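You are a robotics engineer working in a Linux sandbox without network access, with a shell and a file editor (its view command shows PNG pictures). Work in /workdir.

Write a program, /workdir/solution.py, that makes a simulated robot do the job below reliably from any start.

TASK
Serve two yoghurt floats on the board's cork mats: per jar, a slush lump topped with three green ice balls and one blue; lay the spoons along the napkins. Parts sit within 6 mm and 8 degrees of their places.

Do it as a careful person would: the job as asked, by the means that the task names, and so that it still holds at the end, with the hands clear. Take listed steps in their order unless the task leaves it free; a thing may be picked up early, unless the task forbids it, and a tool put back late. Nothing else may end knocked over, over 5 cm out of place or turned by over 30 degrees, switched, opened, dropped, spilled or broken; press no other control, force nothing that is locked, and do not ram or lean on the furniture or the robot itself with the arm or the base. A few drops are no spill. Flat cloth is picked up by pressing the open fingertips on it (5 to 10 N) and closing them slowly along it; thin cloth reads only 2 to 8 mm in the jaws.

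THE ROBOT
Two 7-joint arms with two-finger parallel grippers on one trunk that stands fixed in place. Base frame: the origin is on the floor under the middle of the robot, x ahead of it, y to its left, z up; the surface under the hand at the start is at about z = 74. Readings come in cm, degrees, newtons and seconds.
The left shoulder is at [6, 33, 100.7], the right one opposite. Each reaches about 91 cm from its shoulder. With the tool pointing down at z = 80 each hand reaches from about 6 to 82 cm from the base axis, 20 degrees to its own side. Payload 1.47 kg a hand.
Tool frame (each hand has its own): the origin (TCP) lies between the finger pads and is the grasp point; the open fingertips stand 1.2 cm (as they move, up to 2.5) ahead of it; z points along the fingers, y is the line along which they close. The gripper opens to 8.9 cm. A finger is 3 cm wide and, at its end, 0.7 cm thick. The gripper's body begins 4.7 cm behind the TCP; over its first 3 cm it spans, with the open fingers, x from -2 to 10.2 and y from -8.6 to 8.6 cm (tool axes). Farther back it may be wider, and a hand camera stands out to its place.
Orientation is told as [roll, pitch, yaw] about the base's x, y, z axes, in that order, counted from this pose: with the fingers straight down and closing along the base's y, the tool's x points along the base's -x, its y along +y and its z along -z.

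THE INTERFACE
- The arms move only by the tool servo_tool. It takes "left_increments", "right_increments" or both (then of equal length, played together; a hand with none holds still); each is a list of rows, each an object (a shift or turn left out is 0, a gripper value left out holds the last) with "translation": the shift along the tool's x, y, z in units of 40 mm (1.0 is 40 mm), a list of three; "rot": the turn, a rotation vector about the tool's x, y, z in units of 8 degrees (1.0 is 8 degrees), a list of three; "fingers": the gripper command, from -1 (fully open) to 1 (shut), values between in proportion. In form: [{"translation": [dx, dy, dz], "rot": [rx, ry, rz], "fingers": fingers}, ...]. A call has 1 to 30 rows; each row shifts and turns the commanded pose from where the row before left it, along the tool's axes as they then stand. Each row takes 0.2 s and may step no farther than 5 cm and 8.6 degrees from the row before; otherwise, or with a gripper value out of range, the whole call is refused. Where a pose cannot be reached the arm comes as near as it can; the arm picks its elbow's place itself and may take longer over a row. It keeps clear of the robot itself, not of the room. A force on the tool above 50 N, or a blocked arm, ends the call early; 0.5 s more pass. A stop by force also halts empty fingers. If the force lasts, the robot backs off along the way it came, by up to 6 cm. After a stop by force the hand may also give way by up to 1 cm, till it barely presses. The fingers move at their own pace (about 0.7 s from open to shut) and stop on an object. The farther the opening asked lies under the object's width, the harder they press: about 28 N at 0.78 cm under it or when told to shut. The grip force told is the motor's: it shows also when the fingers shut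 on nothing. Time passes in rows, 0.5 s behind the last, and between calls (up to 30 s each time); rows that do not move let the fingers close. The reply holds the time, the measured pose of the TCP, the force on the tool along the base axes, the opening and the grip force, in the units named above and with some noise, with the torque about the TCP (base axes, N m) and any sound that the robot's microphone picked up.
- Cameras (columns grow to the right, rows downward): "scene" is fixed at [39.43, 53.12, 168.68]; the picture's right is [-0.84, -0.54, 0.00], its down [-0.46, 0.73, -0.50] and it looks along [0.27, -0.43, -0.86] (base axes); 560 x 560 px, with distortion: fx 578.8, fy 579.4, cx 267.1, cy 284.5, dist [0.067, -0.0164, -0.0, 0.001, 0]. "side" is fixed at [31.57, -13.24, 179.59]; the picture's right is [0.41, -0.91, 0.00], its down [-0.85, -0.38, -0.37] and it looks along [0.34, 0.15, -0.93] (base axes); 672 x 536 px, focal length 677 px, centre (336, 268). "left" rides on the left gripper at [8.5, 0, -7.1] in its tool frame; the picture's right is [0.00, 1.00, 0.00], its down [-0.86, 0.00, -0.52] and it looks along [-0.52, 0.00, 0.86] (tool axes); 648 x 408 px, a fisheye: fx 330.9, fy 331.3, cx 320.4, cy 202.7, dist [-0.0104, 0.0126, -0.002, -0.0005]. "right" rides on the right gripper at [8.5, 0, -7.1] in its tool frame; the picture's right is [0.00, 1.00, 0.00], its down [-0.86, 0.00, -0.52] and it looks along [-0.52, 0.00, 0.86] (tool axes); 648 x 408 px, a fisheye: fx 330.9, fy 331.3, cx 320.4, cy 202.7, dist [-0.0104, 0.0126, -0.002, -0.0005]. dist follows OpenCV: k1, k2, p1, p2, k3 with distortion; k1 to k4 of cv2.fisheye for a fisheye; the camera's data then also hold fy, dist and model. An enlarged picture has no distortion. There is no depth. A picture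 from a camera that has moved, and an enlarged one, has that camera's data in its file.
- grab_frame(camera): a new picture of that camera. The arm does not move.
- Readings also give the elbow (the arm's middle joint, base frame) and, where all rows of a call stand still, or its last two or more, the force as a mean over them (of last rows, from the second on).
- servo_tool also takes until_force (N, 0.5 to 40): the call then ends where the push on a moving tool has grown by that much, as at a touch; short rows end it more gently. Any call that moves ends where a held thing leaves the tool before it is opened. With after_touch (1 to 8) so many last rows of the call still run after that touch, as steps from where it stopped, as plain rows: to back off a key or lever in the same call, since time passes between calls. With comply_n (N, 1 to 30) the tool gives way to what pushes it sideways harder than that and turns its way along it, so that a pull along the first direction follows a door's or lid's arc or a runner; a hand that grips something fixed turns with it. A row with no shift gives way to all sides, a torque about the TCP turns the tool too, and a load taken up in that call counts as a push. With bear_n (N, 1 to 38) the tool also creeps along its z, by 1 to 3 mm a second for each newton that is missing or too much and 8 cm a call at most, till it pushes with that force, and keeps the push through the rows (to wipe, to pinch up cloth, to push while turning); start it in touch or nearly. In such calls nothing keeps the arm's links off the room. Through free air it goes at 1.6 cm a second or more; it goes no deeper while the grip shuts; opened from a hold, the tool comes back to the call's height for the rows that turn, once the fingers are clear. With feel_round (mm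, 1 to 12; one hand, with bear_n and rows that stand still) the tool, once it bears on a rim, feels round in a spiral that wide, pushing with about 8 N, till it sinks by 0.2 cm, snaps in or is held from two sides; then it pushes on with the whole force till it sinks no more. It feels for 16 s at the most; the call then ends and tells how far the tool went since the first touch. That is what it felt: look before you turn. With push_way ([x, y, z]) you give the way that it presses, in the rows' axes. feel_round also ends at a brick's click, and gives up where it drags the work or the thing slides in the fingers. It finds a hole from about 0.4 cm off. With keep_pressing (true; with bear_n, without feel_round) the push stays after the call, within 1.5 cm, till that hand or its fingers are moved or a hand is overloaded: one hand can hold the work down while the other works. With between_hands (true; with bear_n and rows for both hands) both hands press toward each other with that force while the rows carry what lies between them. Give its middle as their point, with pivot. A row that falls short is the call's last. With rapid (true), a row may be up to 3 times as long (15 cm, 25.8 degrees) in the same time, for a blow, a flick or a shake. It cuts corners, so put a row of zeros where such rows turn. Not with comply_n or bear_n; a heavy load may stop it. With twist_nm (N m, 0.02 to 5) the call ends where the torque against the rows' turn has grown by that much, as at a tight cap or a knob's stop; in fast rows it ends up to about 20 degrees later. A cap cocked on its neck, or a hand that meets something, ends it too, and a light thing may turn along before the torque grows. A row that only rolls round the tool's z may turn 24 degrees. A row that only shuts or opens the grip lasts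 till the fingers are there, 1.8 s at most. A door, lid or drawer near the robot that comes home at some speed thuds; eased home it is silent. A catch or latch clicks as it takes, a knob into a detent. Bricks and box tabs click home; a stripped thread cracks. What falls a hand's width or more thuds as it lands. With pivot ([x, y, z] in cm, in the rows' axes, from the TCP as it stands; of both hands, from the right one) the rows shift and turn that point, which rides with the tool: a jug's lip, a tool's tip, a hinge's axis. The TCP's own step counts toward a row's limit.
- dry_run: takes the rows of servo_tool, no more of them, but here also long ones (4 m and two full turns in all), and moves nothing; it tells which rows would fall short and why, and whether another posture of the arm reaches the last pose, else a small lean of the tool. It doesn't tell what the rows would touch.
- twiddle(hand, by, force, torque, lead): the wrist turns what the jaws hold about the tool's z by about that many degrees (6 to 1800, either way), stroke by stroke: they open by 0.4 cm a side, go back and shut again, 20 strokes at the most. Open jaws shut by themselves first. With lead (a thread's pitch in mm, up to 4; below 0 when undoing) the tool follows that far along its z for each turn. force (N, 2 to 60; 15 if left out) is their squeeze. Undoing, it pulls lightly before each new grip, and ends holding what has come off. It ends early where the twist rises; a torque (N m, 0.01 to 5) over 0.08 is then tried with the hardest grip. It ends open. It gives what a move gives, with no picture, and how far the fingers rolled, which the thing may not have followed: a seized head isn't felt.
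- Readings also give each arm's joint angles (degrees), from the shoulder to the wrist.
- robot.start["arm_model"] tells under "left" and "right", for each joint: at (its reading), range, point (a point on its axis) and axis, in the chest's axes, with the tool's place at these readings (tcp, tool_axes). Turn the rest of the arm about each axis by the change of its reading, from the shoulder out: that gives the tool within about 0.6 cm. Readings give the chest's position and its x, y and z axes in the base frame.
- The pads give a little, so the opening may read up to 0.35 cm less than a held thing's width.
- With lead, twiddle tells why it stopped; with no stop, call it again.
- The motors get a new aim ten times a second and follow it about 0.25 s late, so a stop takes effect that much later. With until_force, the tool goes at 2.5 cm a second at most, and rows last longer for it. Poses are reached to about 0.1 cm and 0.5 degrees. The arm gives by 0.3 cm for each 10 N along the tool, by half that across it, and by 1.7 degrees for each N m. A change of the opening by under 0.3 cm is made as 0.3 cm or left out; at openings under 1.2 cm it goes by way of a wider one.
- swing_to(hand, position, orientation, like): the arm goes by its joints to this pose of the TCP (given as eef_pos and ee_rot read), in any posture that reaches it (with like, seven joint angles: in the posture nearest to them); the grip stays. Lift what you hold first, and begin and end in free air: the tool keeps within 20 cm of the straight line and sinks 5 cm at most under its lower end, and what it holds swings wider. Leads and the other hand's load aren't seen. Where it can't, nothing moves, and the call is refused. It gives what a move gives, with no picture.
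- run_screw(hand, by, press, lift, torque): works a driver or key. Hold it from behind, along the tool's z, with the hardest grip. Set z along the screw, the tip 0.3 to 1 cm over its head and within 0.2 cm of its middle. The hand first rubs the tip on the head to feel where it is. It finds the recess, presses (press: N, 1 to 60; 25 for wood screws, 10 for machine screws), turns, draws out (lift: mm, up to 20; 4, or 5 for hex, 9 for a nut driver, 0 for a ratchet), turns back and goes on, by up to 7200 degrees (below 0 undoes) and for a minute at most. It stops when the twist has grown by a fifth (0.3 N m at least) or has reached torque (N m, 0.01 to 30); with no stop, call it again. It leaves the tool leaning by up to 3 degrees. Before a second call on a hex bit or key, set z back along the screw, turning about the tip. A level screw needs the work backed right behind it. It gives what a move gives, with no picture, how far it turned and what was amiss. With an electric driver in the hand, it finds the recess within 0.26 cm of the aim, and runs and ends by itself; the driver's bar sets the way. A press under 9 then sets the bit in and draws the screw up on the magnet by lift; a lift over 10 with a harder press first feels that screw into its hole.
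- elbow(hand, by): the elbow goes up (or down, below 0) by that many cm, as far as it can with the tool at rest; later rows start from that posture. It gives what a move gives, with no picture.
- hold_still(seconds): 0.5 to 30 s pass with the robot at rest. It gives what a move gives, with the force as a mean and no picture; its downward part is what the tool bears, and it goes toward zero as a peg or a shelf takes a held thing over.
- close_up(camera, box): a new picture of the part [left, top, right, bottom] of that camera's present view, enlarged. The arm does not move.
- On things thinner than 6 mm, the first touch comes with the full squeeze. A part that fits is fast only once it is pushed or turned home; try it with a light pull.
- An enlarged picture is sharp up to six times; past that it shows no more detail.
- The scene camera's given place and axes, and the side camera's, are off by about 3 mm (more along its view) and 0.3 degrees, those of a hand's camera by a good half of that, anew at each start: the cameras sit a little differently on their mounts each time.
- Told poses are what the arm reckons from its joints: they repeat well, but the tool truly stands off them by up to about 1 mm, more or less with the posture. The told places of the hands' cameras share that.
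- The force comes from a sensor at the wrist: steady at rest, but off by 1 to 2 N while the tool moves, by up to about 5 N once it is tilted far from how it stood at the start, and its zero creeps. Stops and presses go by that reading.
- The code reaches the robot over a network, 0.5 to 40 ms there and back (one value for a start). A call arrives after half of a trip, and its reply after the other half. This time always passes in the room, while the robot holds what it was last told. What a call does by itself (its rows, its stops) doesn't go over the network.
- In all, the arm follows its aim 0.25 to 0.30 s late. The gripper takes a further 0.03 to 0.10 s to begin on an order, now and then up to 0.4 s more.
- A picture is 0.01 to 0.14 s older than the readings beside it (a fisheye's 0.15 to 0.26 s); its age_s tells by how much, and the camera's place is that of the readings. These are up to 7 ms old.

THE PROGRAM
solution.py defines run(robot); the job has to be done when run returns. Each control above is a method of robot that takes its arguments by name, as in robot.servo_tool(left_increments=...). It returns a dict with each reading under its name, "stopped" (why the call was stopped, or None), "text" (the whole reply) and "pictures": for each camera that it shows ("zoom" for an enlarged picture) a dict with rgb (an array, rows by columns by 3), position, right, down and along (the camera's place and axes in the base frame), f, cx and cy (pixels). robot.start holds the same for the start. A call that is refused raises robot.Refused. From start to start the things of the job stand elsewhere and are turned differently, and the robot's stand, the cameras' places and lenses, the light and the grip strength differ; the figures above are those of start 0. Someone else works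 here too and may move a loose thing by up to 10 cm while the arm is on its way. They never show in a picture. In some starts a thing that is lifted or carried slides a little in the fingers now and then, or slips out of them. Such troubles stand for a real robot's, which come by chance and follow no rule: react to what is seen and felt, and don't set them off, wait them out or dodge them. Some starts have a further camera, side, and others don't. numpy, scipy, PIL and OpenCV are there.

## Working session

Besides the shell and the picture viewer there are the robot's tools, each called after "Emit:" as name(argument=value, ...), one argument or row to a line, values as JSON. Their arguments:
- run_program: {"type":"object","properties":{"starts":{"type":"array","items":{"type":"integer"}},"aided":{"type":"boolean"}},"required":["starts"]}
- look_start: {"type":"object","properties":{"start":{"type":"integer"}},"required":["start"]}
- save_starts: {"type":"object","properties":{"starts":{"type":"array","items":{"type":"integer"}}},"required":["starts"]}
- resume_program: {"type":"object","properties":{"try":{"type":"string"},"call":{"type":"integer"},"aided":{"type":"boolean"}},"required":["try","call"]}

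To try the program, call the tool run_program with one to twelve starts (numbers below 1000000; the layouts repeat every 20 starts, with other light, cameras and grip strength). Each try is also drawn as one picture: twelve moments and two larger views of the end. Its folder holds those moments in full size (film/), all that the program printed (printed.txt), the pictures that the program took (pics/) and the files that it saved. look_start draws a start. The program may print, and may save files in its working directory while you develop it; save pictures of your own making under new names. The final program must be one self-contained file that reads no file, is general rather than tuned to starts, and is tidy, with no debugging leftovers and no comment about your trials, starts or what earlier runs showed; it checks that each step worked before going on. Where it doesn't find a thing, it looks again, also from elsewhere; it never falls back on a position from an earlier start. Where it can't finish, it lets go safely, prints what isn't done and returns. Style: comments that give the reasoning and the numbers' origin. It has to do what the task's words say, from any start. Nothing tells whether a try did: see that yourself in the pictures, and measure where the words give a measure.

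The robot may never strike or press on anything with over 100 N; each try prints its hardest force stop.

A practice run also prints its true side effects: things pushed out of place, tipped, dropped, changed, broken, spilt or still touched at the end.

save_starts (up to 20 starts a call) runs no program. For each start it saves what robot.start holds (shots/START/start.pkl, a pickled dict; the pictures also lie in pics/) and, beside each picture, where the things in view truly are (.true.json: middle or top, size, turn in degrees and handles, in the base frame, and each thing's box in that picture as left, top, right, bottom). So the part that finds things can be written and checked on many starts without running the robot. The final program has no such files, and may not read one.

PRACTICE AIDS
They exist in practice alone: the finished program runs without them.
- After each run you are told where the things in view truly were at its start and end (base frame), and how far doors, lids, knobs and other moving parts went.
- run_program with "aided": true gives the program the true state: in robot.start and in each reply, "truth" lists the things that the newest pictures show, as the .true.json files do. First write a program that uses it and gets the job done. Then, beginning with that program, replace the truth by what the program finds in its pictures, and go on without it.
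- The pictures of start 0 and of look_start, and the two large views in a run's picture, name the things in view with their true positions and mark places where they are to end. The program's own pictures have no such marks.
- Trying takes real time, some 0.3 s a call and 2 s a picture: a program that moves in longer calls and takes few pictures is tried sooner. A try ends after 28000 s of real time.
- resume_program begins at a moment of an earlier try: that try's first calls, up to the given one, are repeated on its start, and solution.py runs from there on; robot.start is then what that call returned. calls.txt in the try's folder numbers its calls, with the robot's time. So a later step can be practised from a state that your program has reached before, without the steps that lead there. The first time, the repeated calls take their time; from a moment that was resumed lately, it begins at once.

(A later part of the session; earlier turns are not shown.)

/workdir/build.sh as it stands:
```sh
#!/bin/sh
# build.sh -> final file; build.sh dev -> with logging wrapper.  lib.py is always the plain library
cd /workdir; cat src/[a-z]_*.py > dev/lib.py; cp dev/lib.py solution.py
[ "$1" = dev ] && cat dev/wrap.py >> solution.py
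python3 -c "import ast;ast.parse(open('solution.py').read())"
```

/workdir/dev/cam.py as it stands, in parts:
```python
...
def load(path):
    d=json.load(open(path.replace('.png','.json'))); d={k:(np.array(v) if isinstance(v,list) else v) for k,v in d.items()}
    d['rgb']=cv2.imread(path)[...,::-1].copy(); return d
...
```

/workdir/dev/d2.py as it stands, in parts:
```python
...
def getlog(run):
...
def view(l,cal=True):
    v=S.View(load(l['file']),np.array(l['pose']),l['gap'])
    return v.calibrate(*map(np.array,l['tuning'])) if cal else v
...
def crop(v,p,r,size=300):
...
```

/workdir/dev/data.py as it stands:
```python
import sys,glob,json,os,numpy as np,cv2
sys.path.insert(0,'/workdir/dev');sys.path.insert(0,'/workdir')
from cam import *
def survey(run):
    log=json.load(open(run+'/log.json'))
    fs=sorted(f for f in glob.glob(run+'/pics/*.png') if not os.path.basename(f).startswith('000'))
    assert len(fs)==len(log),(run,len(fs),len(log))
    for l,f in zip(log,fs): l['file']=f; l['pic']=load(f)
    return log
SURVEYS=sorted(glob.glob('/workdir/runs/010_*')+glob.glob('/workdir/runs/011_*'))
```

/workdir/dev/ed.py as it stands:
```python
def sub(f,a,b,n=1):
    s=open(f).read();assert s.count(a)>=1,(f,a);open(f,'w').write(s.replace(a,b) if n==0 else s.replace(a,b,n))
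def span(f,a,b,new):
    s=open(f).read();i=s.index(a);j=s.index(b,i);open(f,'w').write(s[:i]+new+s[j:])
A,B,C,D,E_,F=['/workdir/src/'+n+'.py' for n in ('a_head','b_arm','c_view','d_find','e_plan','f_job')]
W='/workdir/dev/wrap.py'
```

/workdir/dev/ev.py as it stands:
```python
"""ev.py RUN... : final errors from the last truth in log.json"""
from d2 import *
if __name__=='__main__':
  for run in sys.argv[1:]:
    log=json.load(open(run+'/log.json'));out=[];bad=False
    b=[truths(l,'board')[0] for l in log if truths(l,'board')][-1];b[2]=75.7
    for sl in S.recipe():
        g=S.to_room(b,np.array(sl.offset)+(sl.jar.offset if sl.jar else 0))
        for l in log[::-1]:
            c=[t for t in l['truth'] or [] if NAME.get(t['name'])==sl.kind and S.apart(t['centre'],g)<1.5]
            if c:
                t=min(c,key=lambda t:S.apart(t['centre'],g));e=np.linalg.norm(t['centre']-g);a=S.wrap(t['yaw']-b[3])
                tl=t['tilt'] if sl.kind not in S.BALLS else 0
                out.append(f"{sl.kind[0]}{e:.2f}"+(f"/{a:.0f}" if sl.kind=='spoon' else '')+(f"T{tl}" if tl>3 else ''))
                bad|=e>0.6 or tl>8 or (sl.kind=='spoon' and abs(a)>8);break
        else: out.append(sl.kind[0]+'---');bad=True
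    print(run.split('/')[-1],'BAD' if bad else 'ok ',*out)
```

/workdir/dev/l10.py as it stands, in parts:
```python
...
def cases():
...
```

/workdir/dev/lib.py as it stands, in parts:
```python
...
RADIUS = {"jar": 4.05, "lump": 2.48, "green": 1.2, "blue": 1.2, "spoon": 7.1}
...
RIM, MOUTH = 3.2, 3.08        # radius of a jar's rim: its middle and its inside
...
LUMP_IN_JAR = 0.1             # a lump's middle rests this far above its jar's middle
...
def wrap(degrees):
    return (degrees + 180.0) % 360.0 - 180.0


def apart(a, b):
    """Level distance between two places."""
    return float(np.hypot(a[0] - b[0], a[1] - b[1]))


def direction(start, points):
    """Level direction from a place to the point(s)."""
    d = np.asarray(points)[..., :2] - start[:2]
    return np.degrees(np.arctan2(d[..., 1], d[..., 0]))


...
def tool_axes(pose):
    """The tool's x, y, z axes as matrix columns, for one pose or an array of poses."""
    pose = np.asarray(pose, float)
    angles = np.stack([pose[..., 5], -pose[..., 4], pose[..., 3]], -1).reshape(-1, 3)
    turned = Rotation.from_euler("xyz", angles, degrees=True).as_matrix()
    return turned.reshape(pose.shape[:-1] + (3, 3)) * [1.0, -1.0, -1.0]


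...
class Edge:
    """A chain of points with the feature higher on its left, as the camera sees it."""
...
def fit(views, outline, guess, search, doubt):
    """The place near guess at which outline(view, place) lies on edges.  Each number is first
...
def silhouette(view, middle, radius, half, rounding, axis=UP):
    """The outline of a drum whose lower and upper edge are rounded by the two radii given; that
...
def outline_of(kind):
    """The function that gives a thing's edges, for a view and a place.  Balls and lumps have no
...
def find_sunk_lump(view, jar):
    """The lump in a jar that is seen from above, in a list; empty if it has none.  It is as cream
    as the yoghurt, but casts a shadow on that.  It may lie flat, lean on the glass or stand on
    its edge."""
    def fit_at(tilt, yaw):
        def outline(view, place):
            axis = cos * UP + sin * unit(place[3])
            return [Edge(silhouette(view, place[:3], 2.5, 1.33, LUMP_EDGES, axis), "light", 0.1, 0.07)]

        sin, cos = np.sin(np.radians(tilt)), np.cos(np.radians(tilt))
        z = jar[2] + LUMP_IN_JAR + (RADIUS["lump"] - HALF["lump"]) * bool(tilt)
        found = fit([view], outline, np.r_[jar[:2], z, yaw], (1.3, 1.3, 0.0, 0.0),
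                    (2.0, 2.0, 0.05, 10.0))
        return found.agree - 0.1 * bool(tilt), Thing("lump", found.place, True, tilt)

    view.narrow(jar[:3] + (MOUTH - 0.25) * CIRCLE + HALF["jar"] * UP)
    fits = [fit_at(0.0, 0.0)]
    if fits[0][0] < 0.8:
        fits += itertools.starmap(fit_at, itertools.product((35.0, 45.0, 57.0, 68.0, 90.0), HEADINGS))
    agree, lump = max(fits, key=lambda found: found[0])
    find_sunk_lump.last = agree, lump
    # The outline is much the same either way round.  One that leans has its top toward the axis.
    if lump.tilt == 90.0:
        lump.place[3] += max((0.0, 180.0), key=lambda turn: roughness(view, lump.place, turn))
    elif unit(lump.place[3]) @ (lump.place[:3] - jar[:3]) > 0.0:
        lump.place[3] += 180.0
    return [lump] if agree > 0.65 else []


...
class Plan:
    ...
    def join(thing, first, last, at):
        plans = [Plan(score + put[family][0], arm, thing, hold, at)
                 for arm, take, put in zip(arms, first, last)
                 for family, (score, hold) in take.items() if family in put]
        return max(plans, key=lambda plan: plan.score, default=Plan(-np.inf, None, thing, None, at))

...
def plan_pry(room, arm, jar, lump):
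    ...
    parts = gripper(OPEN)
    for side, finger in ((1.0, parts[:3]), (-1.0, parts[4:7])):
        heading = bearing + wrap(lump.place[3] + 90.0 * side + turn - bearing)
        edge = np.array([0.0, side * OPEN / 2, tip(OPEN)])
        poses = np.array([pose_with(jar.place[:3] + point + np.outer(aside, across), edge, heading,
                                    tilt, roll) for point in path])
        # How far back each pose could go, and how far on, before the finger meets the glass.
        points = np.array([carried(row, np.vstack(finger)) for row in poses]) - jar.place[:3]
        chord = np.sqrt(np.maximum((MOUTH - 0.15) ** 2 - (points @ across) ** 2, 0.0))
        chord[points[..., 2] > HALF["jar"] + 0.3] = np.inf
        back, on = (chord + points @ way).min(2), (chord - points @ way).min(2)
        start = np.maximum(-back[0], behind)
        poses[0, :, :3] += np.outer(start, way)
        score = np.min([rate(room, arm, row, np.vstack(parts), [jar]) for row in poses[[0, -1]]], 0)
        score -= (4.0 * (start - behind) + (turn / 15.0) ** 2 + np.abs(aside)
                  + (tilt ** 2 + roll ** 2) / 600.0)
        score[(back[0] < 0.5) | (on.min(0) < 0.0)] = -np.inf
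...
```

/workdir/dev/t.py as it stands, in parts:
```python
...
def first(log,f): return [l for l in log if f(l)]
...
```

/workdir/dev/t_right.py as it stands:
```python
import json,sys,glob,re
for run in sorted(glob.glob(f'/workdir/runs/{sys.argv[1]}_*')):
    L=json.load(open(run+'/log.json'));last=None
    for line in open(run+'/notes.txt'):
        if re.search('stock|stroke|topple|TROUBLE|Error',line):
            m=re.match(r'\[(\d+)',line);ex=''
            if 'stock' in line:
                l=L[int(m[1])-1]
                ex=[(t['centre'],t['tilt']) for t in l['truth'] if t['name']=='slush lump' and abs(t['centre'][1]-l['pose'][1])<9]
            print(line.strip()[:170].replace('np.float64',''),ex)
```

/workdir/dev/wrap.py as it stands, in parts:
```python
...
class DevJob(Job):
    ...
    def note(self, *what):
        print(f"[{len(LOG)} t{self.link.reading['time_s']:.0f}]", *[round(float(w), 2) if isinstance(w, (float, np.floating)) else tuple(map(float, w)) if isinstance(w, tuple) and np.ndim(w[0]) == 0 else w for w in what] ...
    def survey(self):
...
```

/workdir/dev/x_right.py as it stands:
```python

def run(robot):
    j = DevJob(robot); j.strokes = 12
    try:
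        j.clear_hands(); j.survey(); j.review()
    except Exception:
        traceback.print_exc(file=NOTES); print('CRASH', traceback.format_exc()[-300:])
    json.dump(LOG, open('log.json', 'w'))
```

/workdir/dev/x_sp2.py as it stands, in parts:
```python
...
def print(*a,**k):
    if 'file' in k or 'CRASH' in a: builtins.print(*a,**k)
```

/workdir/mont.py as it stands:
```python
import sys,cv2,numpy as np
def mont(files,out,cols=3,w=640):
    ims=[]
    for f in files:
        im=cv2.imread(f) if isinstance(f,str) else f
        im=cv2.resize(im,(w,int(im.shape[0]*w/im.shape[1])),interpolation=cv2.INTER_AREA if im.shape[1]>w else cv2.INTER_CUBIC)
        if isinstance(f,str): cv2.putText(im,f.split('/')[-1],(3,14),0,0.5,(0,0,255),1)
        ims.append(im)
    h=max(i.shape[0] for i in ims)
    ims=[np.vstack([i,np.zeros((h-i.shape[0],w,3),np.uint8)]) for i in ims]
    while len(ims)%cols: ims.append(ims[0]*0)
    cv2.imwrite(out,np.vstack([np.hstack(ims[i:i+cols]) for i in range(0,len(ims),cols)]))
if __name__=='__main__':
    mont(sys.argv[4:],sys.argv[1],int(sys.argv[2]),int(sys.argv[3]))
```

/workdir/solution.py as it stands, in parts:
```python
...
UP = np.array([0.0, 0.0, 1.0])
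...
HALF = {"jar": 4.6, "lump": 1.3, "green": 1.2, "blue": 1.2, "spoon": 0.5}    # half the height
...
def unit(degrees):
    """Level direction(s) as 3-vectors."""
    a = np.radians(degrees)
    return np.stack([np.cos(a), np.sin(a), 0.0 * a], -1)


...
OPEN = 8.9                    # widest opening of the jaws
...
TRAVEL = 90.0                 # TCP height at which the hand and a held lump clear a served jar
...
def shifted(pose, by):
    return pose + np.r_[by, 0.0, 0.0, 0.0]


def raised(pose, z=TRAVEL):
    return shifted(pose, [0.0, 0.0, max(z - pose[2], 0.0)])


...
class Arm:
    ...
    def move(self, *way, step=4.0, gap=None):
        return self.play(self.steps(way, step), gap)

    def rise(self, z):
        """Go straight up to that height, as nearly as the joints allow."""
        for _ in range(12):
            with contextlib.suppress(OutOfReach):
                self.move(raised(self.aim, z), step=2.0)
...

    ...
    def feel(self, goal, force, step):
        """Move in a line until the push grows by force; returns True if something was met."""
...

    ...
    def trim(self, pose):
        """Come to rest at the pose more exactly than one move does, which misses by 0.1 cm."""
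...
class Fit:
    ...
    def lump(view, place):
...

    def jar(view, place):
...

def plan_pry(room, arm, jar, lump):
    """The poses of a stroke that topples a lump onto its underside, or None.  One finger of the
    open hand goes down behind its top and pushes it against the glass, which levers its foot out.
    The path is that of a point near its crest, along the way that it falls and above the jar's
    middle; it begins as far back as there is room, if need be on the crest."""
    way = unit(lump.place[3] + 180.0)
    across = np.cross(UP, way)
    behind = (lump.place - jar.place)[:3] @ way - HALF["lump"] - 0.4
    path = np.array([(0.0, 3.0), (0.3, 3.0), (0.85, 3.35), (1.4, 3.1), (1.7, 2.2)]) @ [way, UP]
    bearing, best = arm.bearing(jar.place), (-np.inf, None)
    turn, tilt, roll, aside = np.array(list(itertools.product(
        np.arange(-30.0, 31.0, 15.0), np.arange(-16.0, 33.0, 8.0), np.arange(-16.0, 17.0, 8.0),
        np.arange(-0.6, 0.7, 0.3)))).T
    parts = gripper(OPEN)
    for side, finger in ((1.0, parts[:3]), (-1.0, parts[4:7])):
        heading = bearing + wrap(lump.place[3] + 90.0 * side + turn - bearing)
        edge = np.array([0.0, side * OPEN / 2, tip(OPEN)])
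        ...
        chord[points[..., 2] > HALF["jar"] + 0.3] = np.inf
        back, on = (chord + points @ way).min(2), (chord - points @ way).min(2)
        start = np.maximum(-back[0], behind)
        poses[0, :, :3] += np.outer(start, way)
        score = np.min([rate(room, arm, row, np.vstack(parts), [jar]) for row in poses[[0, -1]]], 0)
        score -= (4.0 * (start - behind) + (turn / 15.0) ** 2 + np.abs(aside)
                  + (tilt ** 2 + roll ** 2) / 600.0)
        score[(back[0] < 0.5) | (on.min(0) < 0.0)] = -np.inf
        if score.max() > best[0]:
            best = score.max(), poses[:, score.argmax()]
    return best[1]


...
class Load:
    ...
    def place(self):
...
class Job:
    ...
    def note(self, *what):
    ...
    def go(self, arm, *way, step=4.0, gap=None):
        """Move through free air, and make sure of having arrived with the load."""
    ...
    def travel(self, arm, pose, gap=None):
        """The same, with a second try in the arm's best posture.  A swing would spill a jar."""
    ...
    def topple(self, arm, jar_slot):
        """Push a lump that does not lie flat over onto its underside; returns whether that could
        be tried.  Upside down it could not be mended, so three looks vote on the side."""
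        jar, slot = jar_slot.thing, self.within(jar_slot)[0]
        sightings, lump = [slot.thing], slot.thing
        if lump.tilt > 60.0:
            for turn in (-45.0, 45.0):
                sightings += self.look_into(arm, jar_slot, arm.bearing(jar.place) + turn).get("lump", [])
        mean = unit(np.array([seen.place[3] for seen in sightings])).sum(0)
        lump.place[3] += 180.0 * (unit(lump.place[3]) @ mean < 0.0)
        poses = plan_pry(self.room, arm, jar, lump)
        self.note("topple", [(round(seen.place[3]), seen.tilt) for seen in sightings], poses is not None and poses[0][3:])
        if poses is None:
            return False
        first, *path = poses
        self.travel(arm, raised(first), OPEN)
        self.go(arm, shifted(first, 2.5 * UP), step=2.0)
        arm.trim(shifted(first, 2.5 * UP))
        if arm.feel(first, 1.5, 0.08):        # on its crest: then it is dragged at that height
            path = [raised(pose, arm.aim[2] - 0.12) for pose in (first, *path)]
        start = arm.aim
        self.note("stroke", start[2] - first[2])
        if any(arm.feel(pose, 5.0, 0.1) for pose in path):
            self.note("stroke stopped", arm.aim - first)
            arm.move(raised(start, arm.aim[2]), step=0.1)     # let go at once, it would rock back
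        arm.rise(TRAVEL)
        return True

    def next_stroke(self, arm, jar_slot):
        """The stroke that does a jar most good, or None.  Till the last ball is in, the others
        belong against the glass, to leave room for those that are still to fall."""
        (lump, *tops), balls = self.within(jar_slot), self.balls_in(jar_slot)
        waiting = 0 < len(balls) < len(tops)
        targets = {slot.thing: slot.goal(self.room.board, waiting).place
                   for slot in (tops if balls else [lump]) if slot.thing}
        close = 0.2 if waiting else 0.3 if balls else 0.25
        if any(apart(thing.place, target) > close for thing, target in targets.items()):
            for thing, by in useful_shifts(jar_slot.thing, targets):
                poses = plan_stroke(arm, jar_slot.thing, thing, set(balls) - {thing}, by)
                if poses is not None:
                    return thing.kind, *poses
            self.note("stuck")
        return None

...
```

```bash
cd /workdir && python3 - <<'EOF'
import sys;sys.path.insert(0,'dev')
from ed import *
span(E_,'def plan_pry','    way = unit(lump','''def plan_pry(room, arm, jar, lump):
    """The poses of a stroke that topples a lump onto its underside, or None.  One finger of the
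    open hand goes down behind its top and pushes it against the glass, which levers its foot out.
    The path is that of a point near its crest, along the way that it falls and above the jar's
    middle.  With them comes the shift that the lump needs if the finger can't get behind it."""
''')
sub(E_,'''    behind = (lump.place - jar.place)[:3] @ way - HALF["lump"] - 0.4
''','''    ahead = (lump.place - jar.place)[:3] @ way
    behind = ahead - HALF["lump"] - 0.4
''')
sub(E_,'''        if score.max() > best[0]:
            best = score.max(), poses[:, score.argmax()]
''','''        k = score.argmax()
        if score[k] > best[0]:    # 1.2 ahead of the axis, it would meet the glass
            best = score[k], (poses[:, k], way * max(min(start[k] + 2.1, 1.0) - ahead, 0.2))
''')
span(F,'        poses = plan_pry(self','    def next_stroke','''        plan = plan_pry(self.room, arm, jar, lump)
        self.note("topple", [(round(seen.place[3]), seen.tilt) for seen in sightings], plan and (plan[0][0][3:], plan[1]))
        if plan is None:
            return False
        (first, *path), shift = plan
        self.travel(arm, raised(first), OPEN)
        self.go(arm, shifted(first, 2.5 * UP), step=2.0)
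        arm.trim(shifted(first, 2.5 * UP))
        if arm.feel(first, 1.5, 0.08):        # from its crest it can be slid, but not toppled
            self.note("stroke on crest", arm.aim[2] - first[2])
            arm.move(shifted(arm.aim, -0.12 * UP))
            arm.feel(shifted(arm.aim, shift), 4.0, 0.1)
        else:
            for pose in path:
                if arm.feel(pose, 3.0, 0.1):
                    self.note("stroke stopped", arm.aim - first)
                    break
            arm.move(first, step=0.15)        # if it has stuck, it must not rock back with a swing
        arm.rise(TRAVEL)
        return True

''')
sub(W,"tuple(map(float, w)) if isinstance(w, tuple) and np.ndim(w[0]) == 0 else w","tuple(map(float, w)) if isinstance(w, tuple) and np.ndim(w[0]) == 0 else w")
EOF
./build.sh dev; cat dev/x_right.py >> solution.py
```

```text
(no output)
```

Emit:
resume_program(
  try="046_start910",
  call=138,
  aided=true,
)

```text
start 910: the program ran to its end; ended at 371 s after 104 calls; force stops 0; side effects: none; picture: runs/055_start910/film.png
truly, at the start (base frame, cm): serving board middle [45.7, 7.6, 74.9], turned 162.0 degrees; glass jar middle [64.9, 31.0, 78.6], turned -108.0 degrees; slush lump middle [48.6, 40.3, 75.7], turned -89.0 degrees; float spoon middle [71.0, -20.9, 76.1], turned -108.0 degrees; green ice ball middle [77.7, -9.9, 75.2], turned -34.0 degrees; green ice ball middle [58.8, -7.6, 75.2], turned -159.0 degrees; green ice ball middle [50.6, -39.2, 75.2], turned 55.0 degrees; blue ice ball middle [69.2, -2.5, 75.2], turned 178.0 degrees; glass jar middle [72.3, 15.6, 78.6], turned 160.0 degrees; slush lump middle [48.7, 32.3, 75.7], turned -89.0 degrees; float spoon middle [69.4, -25.8, 76.1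], turned -108.0 degrees; green ice ball middle [49.1, -7.8, 75.2], turned 8.0 degrees; green ice ball middle [72.5, -7.8, 75.2], turned -36.0 degrees; green ice ball middle [78.0, -32.6, 75.2], turned 129.0 degrees; blue ice ball middle [70.5, -14.0, 75.2], turned 167.0 degrees; ice ball mould middle [55.5, -24.0, 74.4], turned -90.0 degrees
truly, at the end (base frame, cm): serving board middle [45.7, 7.5, 74.9], turned 162.0 degrees; glass jar middle [56.2, 3.9, 79.8], turned -142.0 degrees; slush lump middle [56.2, 4.0, 79.9], turned 172.0 degrees; float spoon middle [71.0, -20.9, 76.1], turned -108.0 degrees; green ice ball middle [77.7, -9.9, 75.2], turned -34.0 degrees; green ice ball middle [58.8, -7.6, 75.2], turned -159.0 degrees; green ice ball middle [50.6, -39.2, 75.2], turned 55.0 degrees; blue ice ball middle [69.2, -2.5, 75.2], turned 178.0 degrees; glass jar middle [41.0, 9.1, 79.8], turned 145.0 degrees; slush lump middle [48.7, 32.3, 75.7], turned -89.0 degrees; float spoon middle [69.4, -25.8, 76.1], turned -108.0 degrees; green ice ball middle [49.1, -7.8, 75.2], turned 8.0 degrees; green ice ball middle [72.5, -7.8, 75.2], turned -36.0 degrees; green ice ball middle [78.0, -32.6, 75.2], turned 129.0 degrees; blue ice ball middle [70.5, -14.0, 75.2], turned 167.0 degrees; slush dish middle [48.7, 36.3, 74.4], turned -89.0 degrees
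```

Emit:
resume_program(
  try="044_start526",
  call=199,
  aided=true,
)

```text
start 526: the program ran to its end; ended at 525 s after 146 calls; force stops 0; side effects: none; picture: runs/056_start526/film.png
truly, at the start (base frame, cm): serving board middle [43.5, 2.9, 74.9], turned 10.0 degrees; glass jar middle [57.3, 42.0, 78.6], turned -148.0 degrees; slush lump middle [58.8, 28.7, 75.7], turned -54.0 degrees; float spoon middle [70.8, -23.1, 76.1], turned -81.0 degrees; green ice ball middle [66.9, -8.2, 75.2], turned -153.0 degrees; green ice ball middle [51.1, -11.8, 75.2], turned 31.0 degrees; green ice ball middle [33.7, -27.9, 75.2], turned -101.0 degrees; blue ice ball middle [48.9, -42.2, 75.2], turned 130.0 degrees; glass jar middle [75.9, 15.7, 78.6], turned 85.0 degrees; slush lump middle [63.5, 22.2, 75.7], turned -54.0 degrees; float spoon middle [71.7, -28.2, 76.1], turned -81.0 degrees; green ice ball middle [44.5, -21.5, 75.2], turned -67.0 degrees; green ice ball middle [51.4, -31.1, 75.7], turned -2.0 degrees; green ice ball middle [73.7, -14.5, 75.2], turned -89.0 degrees; blue ice ball middle [61.1, -46.7, 75.2], turned -144.0 degrees; ice ball mould middle [53.7, -28.8, 74.4], turned -86.0 degrees
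truly, at the end (base frame, cm): serving board middle [43.5, 2.9, 74.9], turned 10.0 degrees; glass jar middle [32.6, 0.9, 79.8], turned 167.0 degrees; slush lump middle [58.8, 28.7, 75.7], turned -54.0 degrees; float spoon middle [70.8, -23.1, 76.1], turned -81.0 degrees; green ice ball middle [66.9, -8.2, 75.2], turned -153.0 degrees; green ice ball middle [51.1, -11.8, 75.2], turned 31.0 degrees; green ice ball middle [33.7, -27.9, 75.2], turned -101.0 degrees; blue ice ball middle [48.9, -42.2, 75.2], turned 130.0 degrees; glass jar middle [48.4, 3.8, 79.8], turned 71.0 degrees; slush lump middle [32.6, 1.0, 79.9], turned -83.0 degrees; float spoon middle [71.7, -28.2, 76.1], turned -81.0 degrees; green ice ball middle [44.5, -21.5, 75.2], turned -67.0 degrees; green ice ball middle [51.4, -31.1, 75.7], turned -2.0 degrees; green ice ball middle [73.7, -14.5, 75.2], turned -89.0 degrees; blue ice ball middle [61.1, -46.7, 75.2], turned -144.0 degrees; slush dish middle [61.1, 25.5, 74.4], turned -54.0 degrees
```

Emit:
resume_program(
  try="044_start484",
  call=186,
  aided=true,
)

```text
start 484: the program ran to its end; ended at 397 s after 73 calls; force stops 0; side effects: none; picture: runs/057_start484/film.png
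truly, at the start (base frame, cm): serving board middle [62.7, -0.4, 74.9], turned -3.0 degrees; glass jar middle [83.6, 37.1, 78.6], turned -130.0 degrees; slush lump middle [66.5, 35.9, 75.7], turned -98.0 degrees; float spoon middle [75.3, -20.5, 76.1], turned -87.0 degrees; green ice ball middle [54.3, -11.9, 75.2], turned 166.0 degrees; green ice ball middle [78.0, -11.7, 75.2], turned 133.0 degrees; green ice ball middle [55.8, -41.9, 75.2], turned 132.0 degrees; blue ice ball middle [47.7, -31.1, 75.2], turned 34.0 degrees; glass jar middle [78.9, 17.9, 78.6], turned -110.0 degrees; slush lump middle [65.4, 28.0, 75.7], turned -98.0 degrees; float spoon middle [75.6, -25.7, 76.1], turned -87.0 degrees; green ice ball middle [43.6, -22.3, 75.2], turned -130.0 degrees; green ice ball middle [40.4, -11.9, 75.2], turned -21.0 degrees; green ice ball middle [83.5, -33.4, 75.2], turned -52.0 degrees; blue ice ball middle [49.3, -25.2, 75.2], turned 14.0 degrees; ice ball mould middle [60.5, -24.0, 74.4], turned -90.0 degrees
truly, at the end (base frame, cm): serving board middle [62.7, -0.4, 74.9], turned -3.0 degrees; glass jar middle [67.6, -0.6, 79.8], turned -160.0 degrees; slush lump middle [51.7, 0.3, 79.9], turned -174.0 degrees; float spoon middle [75.3, -20.5, 76.1], turned -87.0 degrees; green ice ball middle [54.3, -11.9, 75.2], turned 166.0 degrees; green ice ball middle [78.0, -11.7, 75.2], turned 133.0 degrees; green ice ball middle [55.8, -41.9, 75.2], turned 132.0 degrees; blue ice ball middle [47.7, -31.1, 75.2], turned 34.0 degrees; glass jar middle [51.8, 0.1, 79.8], turned -125.0 degrees; slush lump middle [67.6, -0.7, 79.9], turned -120.0 degrees; float spoon middle [75.6, -25.7, 76.1], turned -87.0 degrees; green ice ball middle [43.6, -22.3,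 75.2], turned -130.0 degrees; green ice ball middle [40.4, -11.9, 75.2], turned -21.0 degrees; green ice ball middle [83.5, -33.4, 75.2], turned -52.0 degrees; blue ice ball middle [49.3, -25.2, 75.2], turned 14.0 degrees; ice ball mould middle [60.5, -24.0, 74.4], turned -90.0 degrees
```

Emit:
resume_program(
  try="044_start611",
  call=197,
  aided=true,
)

```text
start 611: the program ran to its end; ended at 376 s after 69 calls; force stops 0; side effects: none; picture: runs/058_start611/film.png
truly, at the start (base frame, cm): serving board middle [69.4, 17.4, 74.9], turned -84.0 degrees; glass jar middle [52.7, 23.5, 78.6], turned -166.0 degrees; slush lump middle [53.4, 51.0, 75.7], turned -59.0 degrees; float spoon middle [80.8, -5.4, 76.1], turned -75.0 degrees; green ice ball middle [69.1, -3.5, 75.2], turned 161.0 degrees; green ice ball middle [47.1, -22.6, 75.2], turned 86.0 degrees; green ice ball middle [41.4, -27.9, 75.2], turned -56.0 degrees; blue ice ball middle [36.3, -7.7, 75.2], turned 85.0 degrees; glass jar middle [78.3, 53.2, 78.6], turned 117.0 degrees; slush lump middle [57.5, 44.1, 75.7], turned -59.0 degrees; float spoon middle [82.1, -10.4, 76.1], turned -75.0 degrees; green ice ball middle [73.1, -25.3, 75.2], turned 169.0 degrees; green ice ball middle [47.8, 14.2, 75.2], turned 138.0 degrees; green ice ball middle [41.2, 7.6, 75.2], turned 51.0 degrees; blue ice ball middle [49.0, 8.7, 75.2], turned -100.0 degrees; ice ball mould middle [55.5, -14.0, 74.4], turned -90.0 degrees
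truly, at the end (base frame, cm): serving board middle [69.4, 17.4, 74.9], turned -84.0 degrees; glass jar middle [68.2, 28.3, 79.8], turned -151.0 degrees; slush lump middle [53.4, 51.0, 75.7], turned -59.0 degrees; float spoon middle [80.8, -5.4, 76.1], turned -75.0 degrees; green ice ball middle [69.1, -3.5, 75.2], turned 161.0 degrees; green ice ball middle [47.1, -22.6, 75.2], turned 86.0 degrees; green ice ball middle [41.4, -27.9, 75.2], turned -56.0 degrees; blue ice ball middle [36.3, -7.7, 75.2], turned 85.0 degrees; glass jar middle [69.9, 12.4, 79.8], turned 86.0 degrees; slush lump middle [68.2, 28.1, 79.9], turned -91.0 degrees; float spoon middle [82.1, -10.4, 76.1], turned -75.0 degrees; green ice ball middle [73.1, -25.3, 75.2], turned 169.0 degrees; green ice ball middle [47.8, 14.2, 75.2], turned 138.0 degrees; green ice ball middle [41.2, 7.6, 75.2], turned 51.0 degrees; blue ice ball middle [49.0, 8.7, 75.2], turned -100.0 degrees; leaflet middle [94.2, 23.2, 87.3], turned -83.0 degrees
```

Emit:
resume_program(
  try="044_start169",
  call=189,
  aided=true,
)

```text
start 169: the program ran to its end; ended at 350 s after 45 calls; force stops 0; side effects: none; picture: runs/059_start169/film.png
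truly, at the start (base frame, cm): serving board middle [61.5, -1.6, 74.9], turned -97.0 degrees; glass jar middle [82.7, 17.2, 78.6], turned 86.0 degrees; slush lump middle [56.2, 30.4, 75.7], turned -125.0 degrees; float spoon middle [71.4, -26.4, 76.1], turned -87.0 degrees; green ice ball middle [39.4, -9.7, 75.2], turned -155.0 degrees; green ice ball middle [50.0, -44.8, 75.2], turned -50.0 degrees; green ice ball middle [31.0, -21.4, 75.2], turned 159.0 degrees; blue ice ball middle [49.7, 7.0, 75.2], turned -97.0 degrees; glass jar middle [84.1, 31.7, 78.6], turned 138.0 degrees; slush lump middle [51.7, 23.9, 75.7], turned -125.0 degrees; float spoon middle [71.6, -31.6, 76.1], turned -87.0 degrees; green ice ball middle [44.7, -18.5, 75.2], turned -91.0 degrees; green ice ball middle [76.0, -19.0, 75.2], turned 168.0 degrees; green ice ball middle [59.7, -43.2, 75.2], turned -35.0 degrees; blue ice ball middle [45.7, -34.8, 75.2], turned -89.0 degrees; ice ball mould middle [55.5, -29.0, 74.4], turned -90.0 degrees
truly, at the end (base frame, cm): serving board middle [61.5, -1.6, 74.9], turned -97.0 degrees; glass jar middle [61.0, -6.5, 79.8], turned 70.0 degrees; slush lump middle [62.7, 9.4, 79.9], turned -146.0 degrees; float spoon middle [71.4, -26.4, 76.1], turned -87.0 degrees; green ice ball middle [39.4, -9.7, 75.2], turned -155.0 degrees; green ice ball middle [50.0, -44.8, 75.2], turned -50.0 degrees; green ice ball middle [31.0, -21.4, 75.2], turned 159.0 degrees; blue ice ball middle [49.7, 7.0, 75.2], turned -97.0 degrees; glass jar middle [62.8, 9.3, 79.8], turned 108.0 degrees; slush lump middle [61.8, -5.4, 81.0], turned 162.0 degrees; float spoon middle [71.6, -31.6, 76.1], turned -87.0 degrees; green ice ball middle [44.7, -18.5, 75.2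], turned -91.0 degrees; green ice ball middle [76.0, -19.0, 75.2], turned 168.0 degrees; green ice ball middle [59.7, -43.2, 75.2], turned -35.0 degrees; blue ice ball middle [45.7, -34.8, 75.2], turned -89.0 degrees; ice ball mould middle [55.5, -29.0, 74.4], turned -90.0 degrees
```

```bash
cd /workdir; for n in 055 056 057 058 059; do echo == $n; python3 dev/t_right.py $n | sed 's/array//g' | cut -c1-150; done
```

```text
== 055
[10 t245] stock [-0.13 -0.7 ] off 0.71 [((231.39220137861489), 90.0)] [([56.1, 3.5, 81.0], 96)]
[12 t263] topple [(231, 90.0), (230, 90.0), (231, 90.0)] (([-38.61,   0.  , -16.  ]), ([0.58, 0.73, 0.  ])) 
[12 t278] stroke on crest 0.35 
[13 t287] stock [ 0.34 -0.09] off 0.35 [((231.40679100292803), 90.0)] [([56.6, 4.2, 81.0], 96)]
[15 t300] topple [(231, 90.0), (231, 90.0), (231, 90.0)] (([-38.59,   0.  ,  -8.  ]), ([0.25, 0.31, 0.  ])) 
[16 t342] stock [0.09 0.46] off 0.47 [] [([56.3, 4.4, 79.9], 0)]
[16 t354] stroke True [-45.07   0.     0.  ] [-0.1  -0.45  0.  ] -0.01 
[17 t362] stock [-0.02  0.04] off 0.05 [] [([56.2, 4.0, 79.9], 0)]
[19 t371] stock off [] []
== 056
[10 t333] stock [-0.67 -0.26] off 0.72 [((229.5410833570476), 90.0)] [([31.9, 0.6, 81.1], 90)]
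[12 t346] topple [(230, 90.0), (230, 90.0), (230, 90.0)] (([-40.46,   0.  , -16.  ]), ([0.63, 0.73, 0.  ])) 
[12 t361] stroke on crest 0.7 
[13 t370] stock [-0.35  0.17] off 0.39 [((230.09370849616965), 90.0)] [([32.3, 1.0, 81.1], 90)]
[15 t384] topple [(230, 90.0), (230, 90.0), (230, 90.0)] (([-39.91,   0.  , -16.  ]), ([0.26, 0.31, 0.  ])) 
[15 t400] stroke on crest 0.78 
[16 t408] stock [-0.36  0.16] off 0.39 [((230.92578204624616), 90.0)] [([32.2, 1.0, 81.1], 90)]
[18 t421] topple [(231, 90.0), (232, 90.0), (231, 90.0)] (([-39.07,   0.  , -16.  ]), ([0.25, 0.31, 0.  ])) 
[18 t451] stroke stopped [ 1.92  2.29  0.12 -0.03  0.   -0.1 ] 
[19 t461] stock [0.72 0.93] off 1.18 [((225.30848764830947), 35.0)] [([33.3, 1.8, 80.9], 48)]
[19 t461] topple [(225, 35.0)] (([-44.69,   0.  ,   0.  ]), ([0.14, 0.14, 0.  ])) 
[20 t494] stock [ 0.29 -0.07] off 0.3 [] [([32.9, 0.8, 79.9], 0)]
[20 t508] stroke True [-50.3   0.    0. ] [-0.3   0.05  0.  ] -0.06 
[21 t516] stock [0.01 0.09] off 0.09 [] [([32.6, 1.0, 79.9], 0)]
[23 t525] stock off [] [([32.6, 1.0, 79.9], 0)]
== 057
[10 t324] stock [ 0.64 -0.26] off 0.69 [((87.24758681590228), 90.0)] [([51.7, 0.3, 79.9], 0), ([68.3, -1.0, 81.0], 96)]
[12 t336] topple [(87, 90.0), (88, 90.0), (89, 90.0)] (([-2.75,  0.  ,  0.  ]), ([-0.02, -0.4 ,  0.  ])) 
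[13 t374] stock [-0.02 -0.52] off 0.52 [] [([51.7, 0.3, 79.9], 0), ([67.6, -1.1, 79.9], 0)]
[13 t389] stroke True [-2.22  0.    8.  ] [0.  0.5 0. ] -0.19 
[14 t397] stock [-0.02 -0.11] off 0.11 [] [([51.7, 0.3, 79.9], 0), ([67.6, -0.7, 79.9], 0)]
== 058
[10 t315] stock [0.51 0.17] off 0.54 [((218.3254115114823), 90.0)] [([68.8, 28.5, 81.1], 90)]
[12 t328] topple [(218, 90.0), (39, 90.0), (218, 90.0)] (([-51.67,   0.  ,   0.  ]), ([0.31, 0.25, 0.  ])) 
[13 t367] stock [-0.05 -0.15] off 0.16 [] [([68.2, 28.1, 79.9], 0)]
[15 t376] stock off [] []
== 059
[10 t336] stock [-0.06  0.07] off 0.09 [] [([62.7, 9.4, 79.9], 0)]
[12 t350] stock off [] [([61.8, -5.4, 81.0], 84)]
```

```bash
cd /workdir && python3 - <<'EOF'
import sys;sys.path.insert(0,'dev')
from ed import *
sub(E_,'(MOUTH - 0.15) ** 2','(MOUTH - 0.22) ** 2')
EOF
./build.sh dev; cd dev; cat > l11.py <<'EOF'
from d2 import *
import pickle
tiles=[]
for run,idx in (('044_start169',(26,27)),('059_start169',(10,11))):
    log=getlog(run)
    for i in idx:
        l=log[i];v=view(l);eye=v.eye
        js=[t for t in l['truth'] if 'jar' in t['name']];j=np.array(min(js,key=lambda t:S.apart(t['centre'],eye))['centre'])
        t=[t for t in l['truth'] if 'lump' in t['name'] and S.apart(t['centre'],j)<2.5][0]
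        rim=S.fit([v],S.outline_of('jar'),np.r_[j,0],(1,1,0,0),(2,2,.02,.04)).place
        S.find_sunk_lump(v,np.r_[rim[:2],j[2],0]);ag,L=S.find_sunk_lump.last
        im,draw=crop(v,j+[0,0,1],5.5,400)
        a=np.radians(L.tilt);draw([S.Edge(S.silhouette(v,L.place[:3],2.5,1.33,S.LUMP_EDGES,np.cos(a)*S.UP+np.sin(a)*S.unit(L.place[3])),'light',1)])
        draw([S.Edge(np.r_[rim[:2],j[2]+4.6]+(S.MOUTH-.25)*S.CIRCLE,'light',1)],(255,0,0))
        print(ag,L.tilt,L.place-np.r_[j,0],np.array(t['centre'])-j);tiles.append(im)
cv2.imwrite('/tmp/a.png',np.hstack(tiles))
EOF
python3 l11.py
```

```text
0.45769230769230773 90.0 [ 0.14  1.49  1.29 54.63] [0.8 1.1 1.2]
0.6 90.0 [  0.94   1.18   1.29 232.99] [0.8 1.1 1.2]
0.6413793103448276 90.0 [  0.88   0.9    1.29 236.69] [0.8 1.1 1.2]
0.6142857142857143 90.0 [  0.88   0.87   1.29 236.68] [0.8 1.1 1.2]
```

View /tmp/a.png

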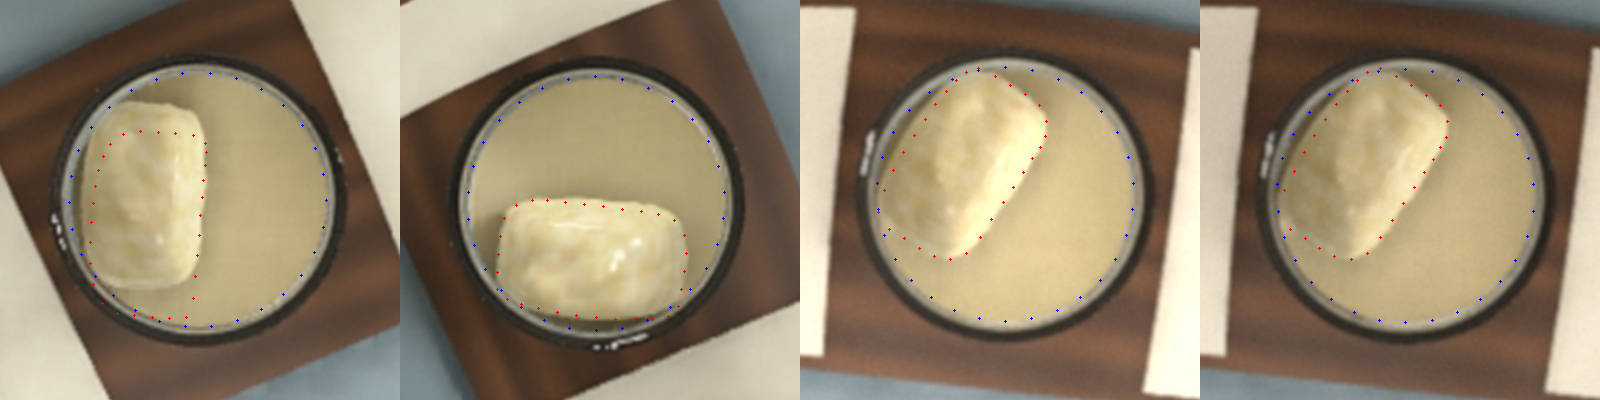

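```bash
cd /workdir && python3 - <<'EOF'
import sys;sys.path.insert(0,'dev')
from ed import *
span(D,'        z = jar[2] + LUMP_IN_JAR + (RADIUS','        return found.agree - 0.1','''        guess = jar[:3] + LUMP_IN_JAR * UP
        if tilt:                  # it stands higher, and toward one side
            guess += (RADIUS["lump"] - HALF["lump"]) * UP - 0.7 * unit(yaw)
        search = 0.7 if tilt else 1.3
        found = fit([view], outline, np.r_[guess, yaw], (search, search, 0.0, 0.0),
                    (2.0, 2.0, 0.05, 10.0))
''')
EOF
./build.sh dev; cd dev; cat > l12.py <<'EOF'
from l10 import *
def more():
    D=[]
    for run in sorted(glob.glob('/workdir/runs/05[1-9]_*'))+sorted(glob.glob('/workdir/runs/04[46]_*')):
        if not os.path.exists(run+'/log.json'): continue
        log=getlog(run);n=0
        for i,l in enumerate(log):
            if not ('look_into' in l['by'] or 'look_at_put' in l['by']): continue
            eye=np.array(l['pose'][:3])+S.tool_axes(l['pose'])@S.CAMERA
            js=[t for t in l['truth'] if 'jar' in t['name']]
            if not js: continue
            j=np.array(min(js,key=lambda t:S.apart(t['centre'],eye))['centre'])
            if S.apart(j,eye)>1 or any('ball' in t['name'] and S.apart(t['centre'],j)<3 for t in l['truth']): continue
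            ts=[t for t in l['truth'] if 'lump' in t['name'] and S.apart(t['centre'],j)<2.5]
            if ts and '/04' in run and ts[0]['tilt']: continue
            v=view(l);rim=S.fit([v],S.outline_of('jar'),np.r_[j,0],(1,1,0,0),(2,2,.02,.04)).place
            if not ts: D.append((os.path.basename(run),i+1,0,-1,np.r_[rim[:2],j[2],0],np.zeros(3),l));continue
            t=ts[0];off=np.array(t['centre'])-j
            D.append((os.path.basename(run),i+1,{'910':231,'526':230,'484':88,'611':218,'169':37 if '053' in run else 234}[run[-3:]] if t['tilt']>80 else S.direction(off,np.zeros(2)),t['tilt'],np.r_[rim[:2],j[2],0],off,l))
    return D
def two(a):
    run,k,top,tilt,jar,off,l=a;v=view(l)
    S.find_sunk_lump(v,jar);ag,L=S.find_sunk_lump.last
    return run[:3]+run[9:],k,tilt,round(ag,2),L.tilt,round(S.wrap(L.place[3]-top)),round(np.hypot(*(L.place[:2]-jar[:2]-off[:2])),2)
if __name__=='__main__':
    if not os.path.exists('/tmp/l12.pkl'): pickle.dump(cases()+more(),open('/tmp/l12.pkl','wb'))
    R=Pool(2).map(two,pickle.load(open('/tmp/l12.pkl','rb')))
    print('empty',sorted(float(r[3]) for r in R if r[2]<0)[-12:],sum(r[2]<0 for r in R))
    for name,lo,hi in (('flat',0,0),('lean',1,79),('edge',80,100)):
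        Q=[r for r in R if lo<=r[2]<=hi];print(name,len(Q),sorted(float(r[3]) for r in Q)[:8])
        print('  odd',*[' '.join(map(str,r))+' |' for r in Q if r[6]>.4 or (r[2]==0)!=(r[4]==0) or (r[2]>=80)!=(r[4]>=80) or (r[2]>0 and abs(r[5])>(45 if r[2]<80 else 20))])
EOF
time python3 l12.py
```

```text
empty [0.26, 0.26, 0.26, 0.26, 0.26, 0.26, 0.26, 0.27, 0.27, 0.27, 0.27, 0.27] 76
flat 143 [0.87, 0.87, 0.98, 0.98, 1.0, 1.0, 1.0, 1.0]
  odd
lean 49 [0.72, 0.78, 0.79, 0.82, 0.83, 0.83, 0.83, 0.83]
  odd 037295 22 46 0.83 45.0 -53 0.06 |
edge 101 [0.65, 0.69, 0.73, 0.73, 0.76, 0.77, 0.77, 0.78]
  odd 037169 36 84 0.78 90.0 -163 0.12 | 058611 11 90 0.78 90.0 -180 0.09 |
real	1m39.354s
user	2m53.874s
sys	0m1.170s
```

```bash
cd /workdir && python3 - <<'EOF'
import sys;sys.path.insert(0,'dev')
from ed import *
sub(D,"    return [lump] if agree > 0.65 else []","    return [lump] if agree > 0.48 else []     # an empty jar reads under 0.3, a lump over 0.65")
EOF
./build.sh dev; cat dev/rep.sh; sh dev/rep.sh 046 2>&1 | cut -c1-260; grep -n -B6 -A3 "TROUBLE" runs/046_start889/notes.txt | cut -c1-200 | head -40
```

```text
#!/bin/bash
cd /workdir/dev; R=$(ls -d ../runs/$1_start*); python3 ev.py $R; for r in $R; do grep -E "TROUBLE|short|stuck|servo|no stroke|touch|Error" $r/notes.txt | cut -c1-${2:-170} | head -8 | sed "s|^|${r##*start} |"; done
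046_start700 ok  j0.29 j0.07 l0.29 l0.17 g0.25 g0.15 g0.36 b0.26 g0.26 g0.34 g0.17 b0.12 s0.26/0 s0.07/0
046_start721 ok  j0.16 j0.07 l0.26 l0.07 g0.19 g0.16 g0.03 b0.34 g0.16 g0.34 g0.19 b0.18 s0.12/0 s0.17/1
046_start742 ok  j0.02 j0.03 l0.22 l0.20 g0.14 g0.24 g0.14 b0.24 g0.16 g0.16 g0.11 b0.21 s0.01/-1 s0.15/0
046_start763 ok  j0.09 j0.17 l0.11 l0.03 g0.20 g0.36 g0.06 b0.21 g0.38 g0.40 g0.24 b0.16 s0.11/1 s0.25/1
046_start784 ok  j0.09 j0.19 l0.03 l0.19 g0.21 g0.07 g0.23 b0.17 g0.18 g0.42 g0.24 b0.47 s0.18/0 s0.02/1
046_start805 ok  j0.00 j0.00 l0.14 l0.20 g0.33 g0.40 g0.19 b0.32 g0.28 g0.03 g0.29 b0.13 s0.00/0 s0.10/0
046_start826 ok  j0.07 j0.04 l0.07 l0.18 g0.19 g0.16 g0.28 b0.10 g0.34 g0.14 g0.34 b0.14 s0.11/0 s0.05/0
046_start847 ok  j0.10 j0.14 l0.22 l0.20 g0.19 g0.25 g0.19 b0.08 g0.15 g0.29 g0.03 b0.03 s0.10/1 s0.00/0
046_start868 ok  j0.00 j0.10 l0.00 l0.14 g0.29 g0.28 g0.08 b0.13 g0.11 g0.28 g0.08 b0.26 s0.10/0 s0.00/0
046_start889 ok  j0.14 j0.06 l0.18 l0.13 g0.13 g0.12 g0.23 b0.09 g0.33 g0.15 g0.07 b0.08 s0.18/1 s0.09/1
046_start910 BAD j0.12 j0.07 l0.95T180 l0.07 g0.44 g1.24 g0.01 b0.27 g0.31 g0.36 g0.43 b0.23 s0.08/0 s0.16/0
046_start937 BAD j0.15 j0.15 l0.06 l0.96T180 g0.09 g0.12 g0.17 b0.06 g1.56 g1.11 g0.24 b0.78 s0.02/1 s0.05/-6
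721 TROUBLE the jar is not where it was
847 TROUBLE the jar is not where it was
889 TROUBLE the green is not where it was
910 [49 t612] no stroke False -0.6 [-0.5  0.5  0.4]
910 [50 t630] no stroke False -0.6 [-0.2  0.2  0.1]
910 [51 t646] no stroke False -0.6 [-0.4  0.4  0.6]
910 [52 t662] no stroke False -0.6 [-0.5  0.4  0.4]
910 [53 t684] no stroke False -0.6 [-0.3  0.5  0. ]
910 [54 t700] no stroke False -0.6 [-0.5  0.5  0.1]
910 [55 t716] no stroke False -0.6 [-0.3  0.5  0.2]
910 [56 t733] no stroke False -0.6 [-0.1  0.7 -0.1]
937 TROUBLE the blue does not show between the fingers
937 [95 t1173] no stroke False -0.6 [-0.4 -1.   1.2]
937 [101 t1304] no stroke False -0.6 [-1.2 -1.   0.1]
937 [102 t1322] no stroke False -0.6 [-1.  -0.8  0.8]
937 [103 t1339] no stroke False -0.6 [-1.1 -1.  -0.1]
937 [104 t1356] no stroke False -0.6 [-1.2 -0.8 -0.1]
937 [288 t3059] no stroke False -0.6 [-0.1 -0.5  0.2]
937 [289 t3080] no stroke False -0.6 [-0.1 -0.4  0.2]
86-[39 t527] rim [0.03 0.01] 0.95 1.0
87-[39 t527] stock [0.16 0.47] off 0.5 []
88-[39 t547] stroke [-110.58    0.      0.  ] [-0.15 -0.45  0.  ] 0.02 0.6 1.6 [0.  0.8 3. ]
89-[40 t552] rim [-0.02 -0.02] 0.95 1.0
90-[40 t552] stock [0.   0.16] off 0.16 []
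91-[40 t552] plan green ball in jar 1 left [ 31.08 -21.44  75.2   -0.03] None 300.0 0.0 -0.0
92:TROUBLE the green is not where it was
93-[41 t558] clear 8.83 8.87 
94-[49 t589] survey [ 61.61  -1.63  75.71 263.54] [2, 0, 6, 2, 2]
95-[50 t601] board [-0.03 -0.03  0.01 -0.1 ] 1.0 0.43
```

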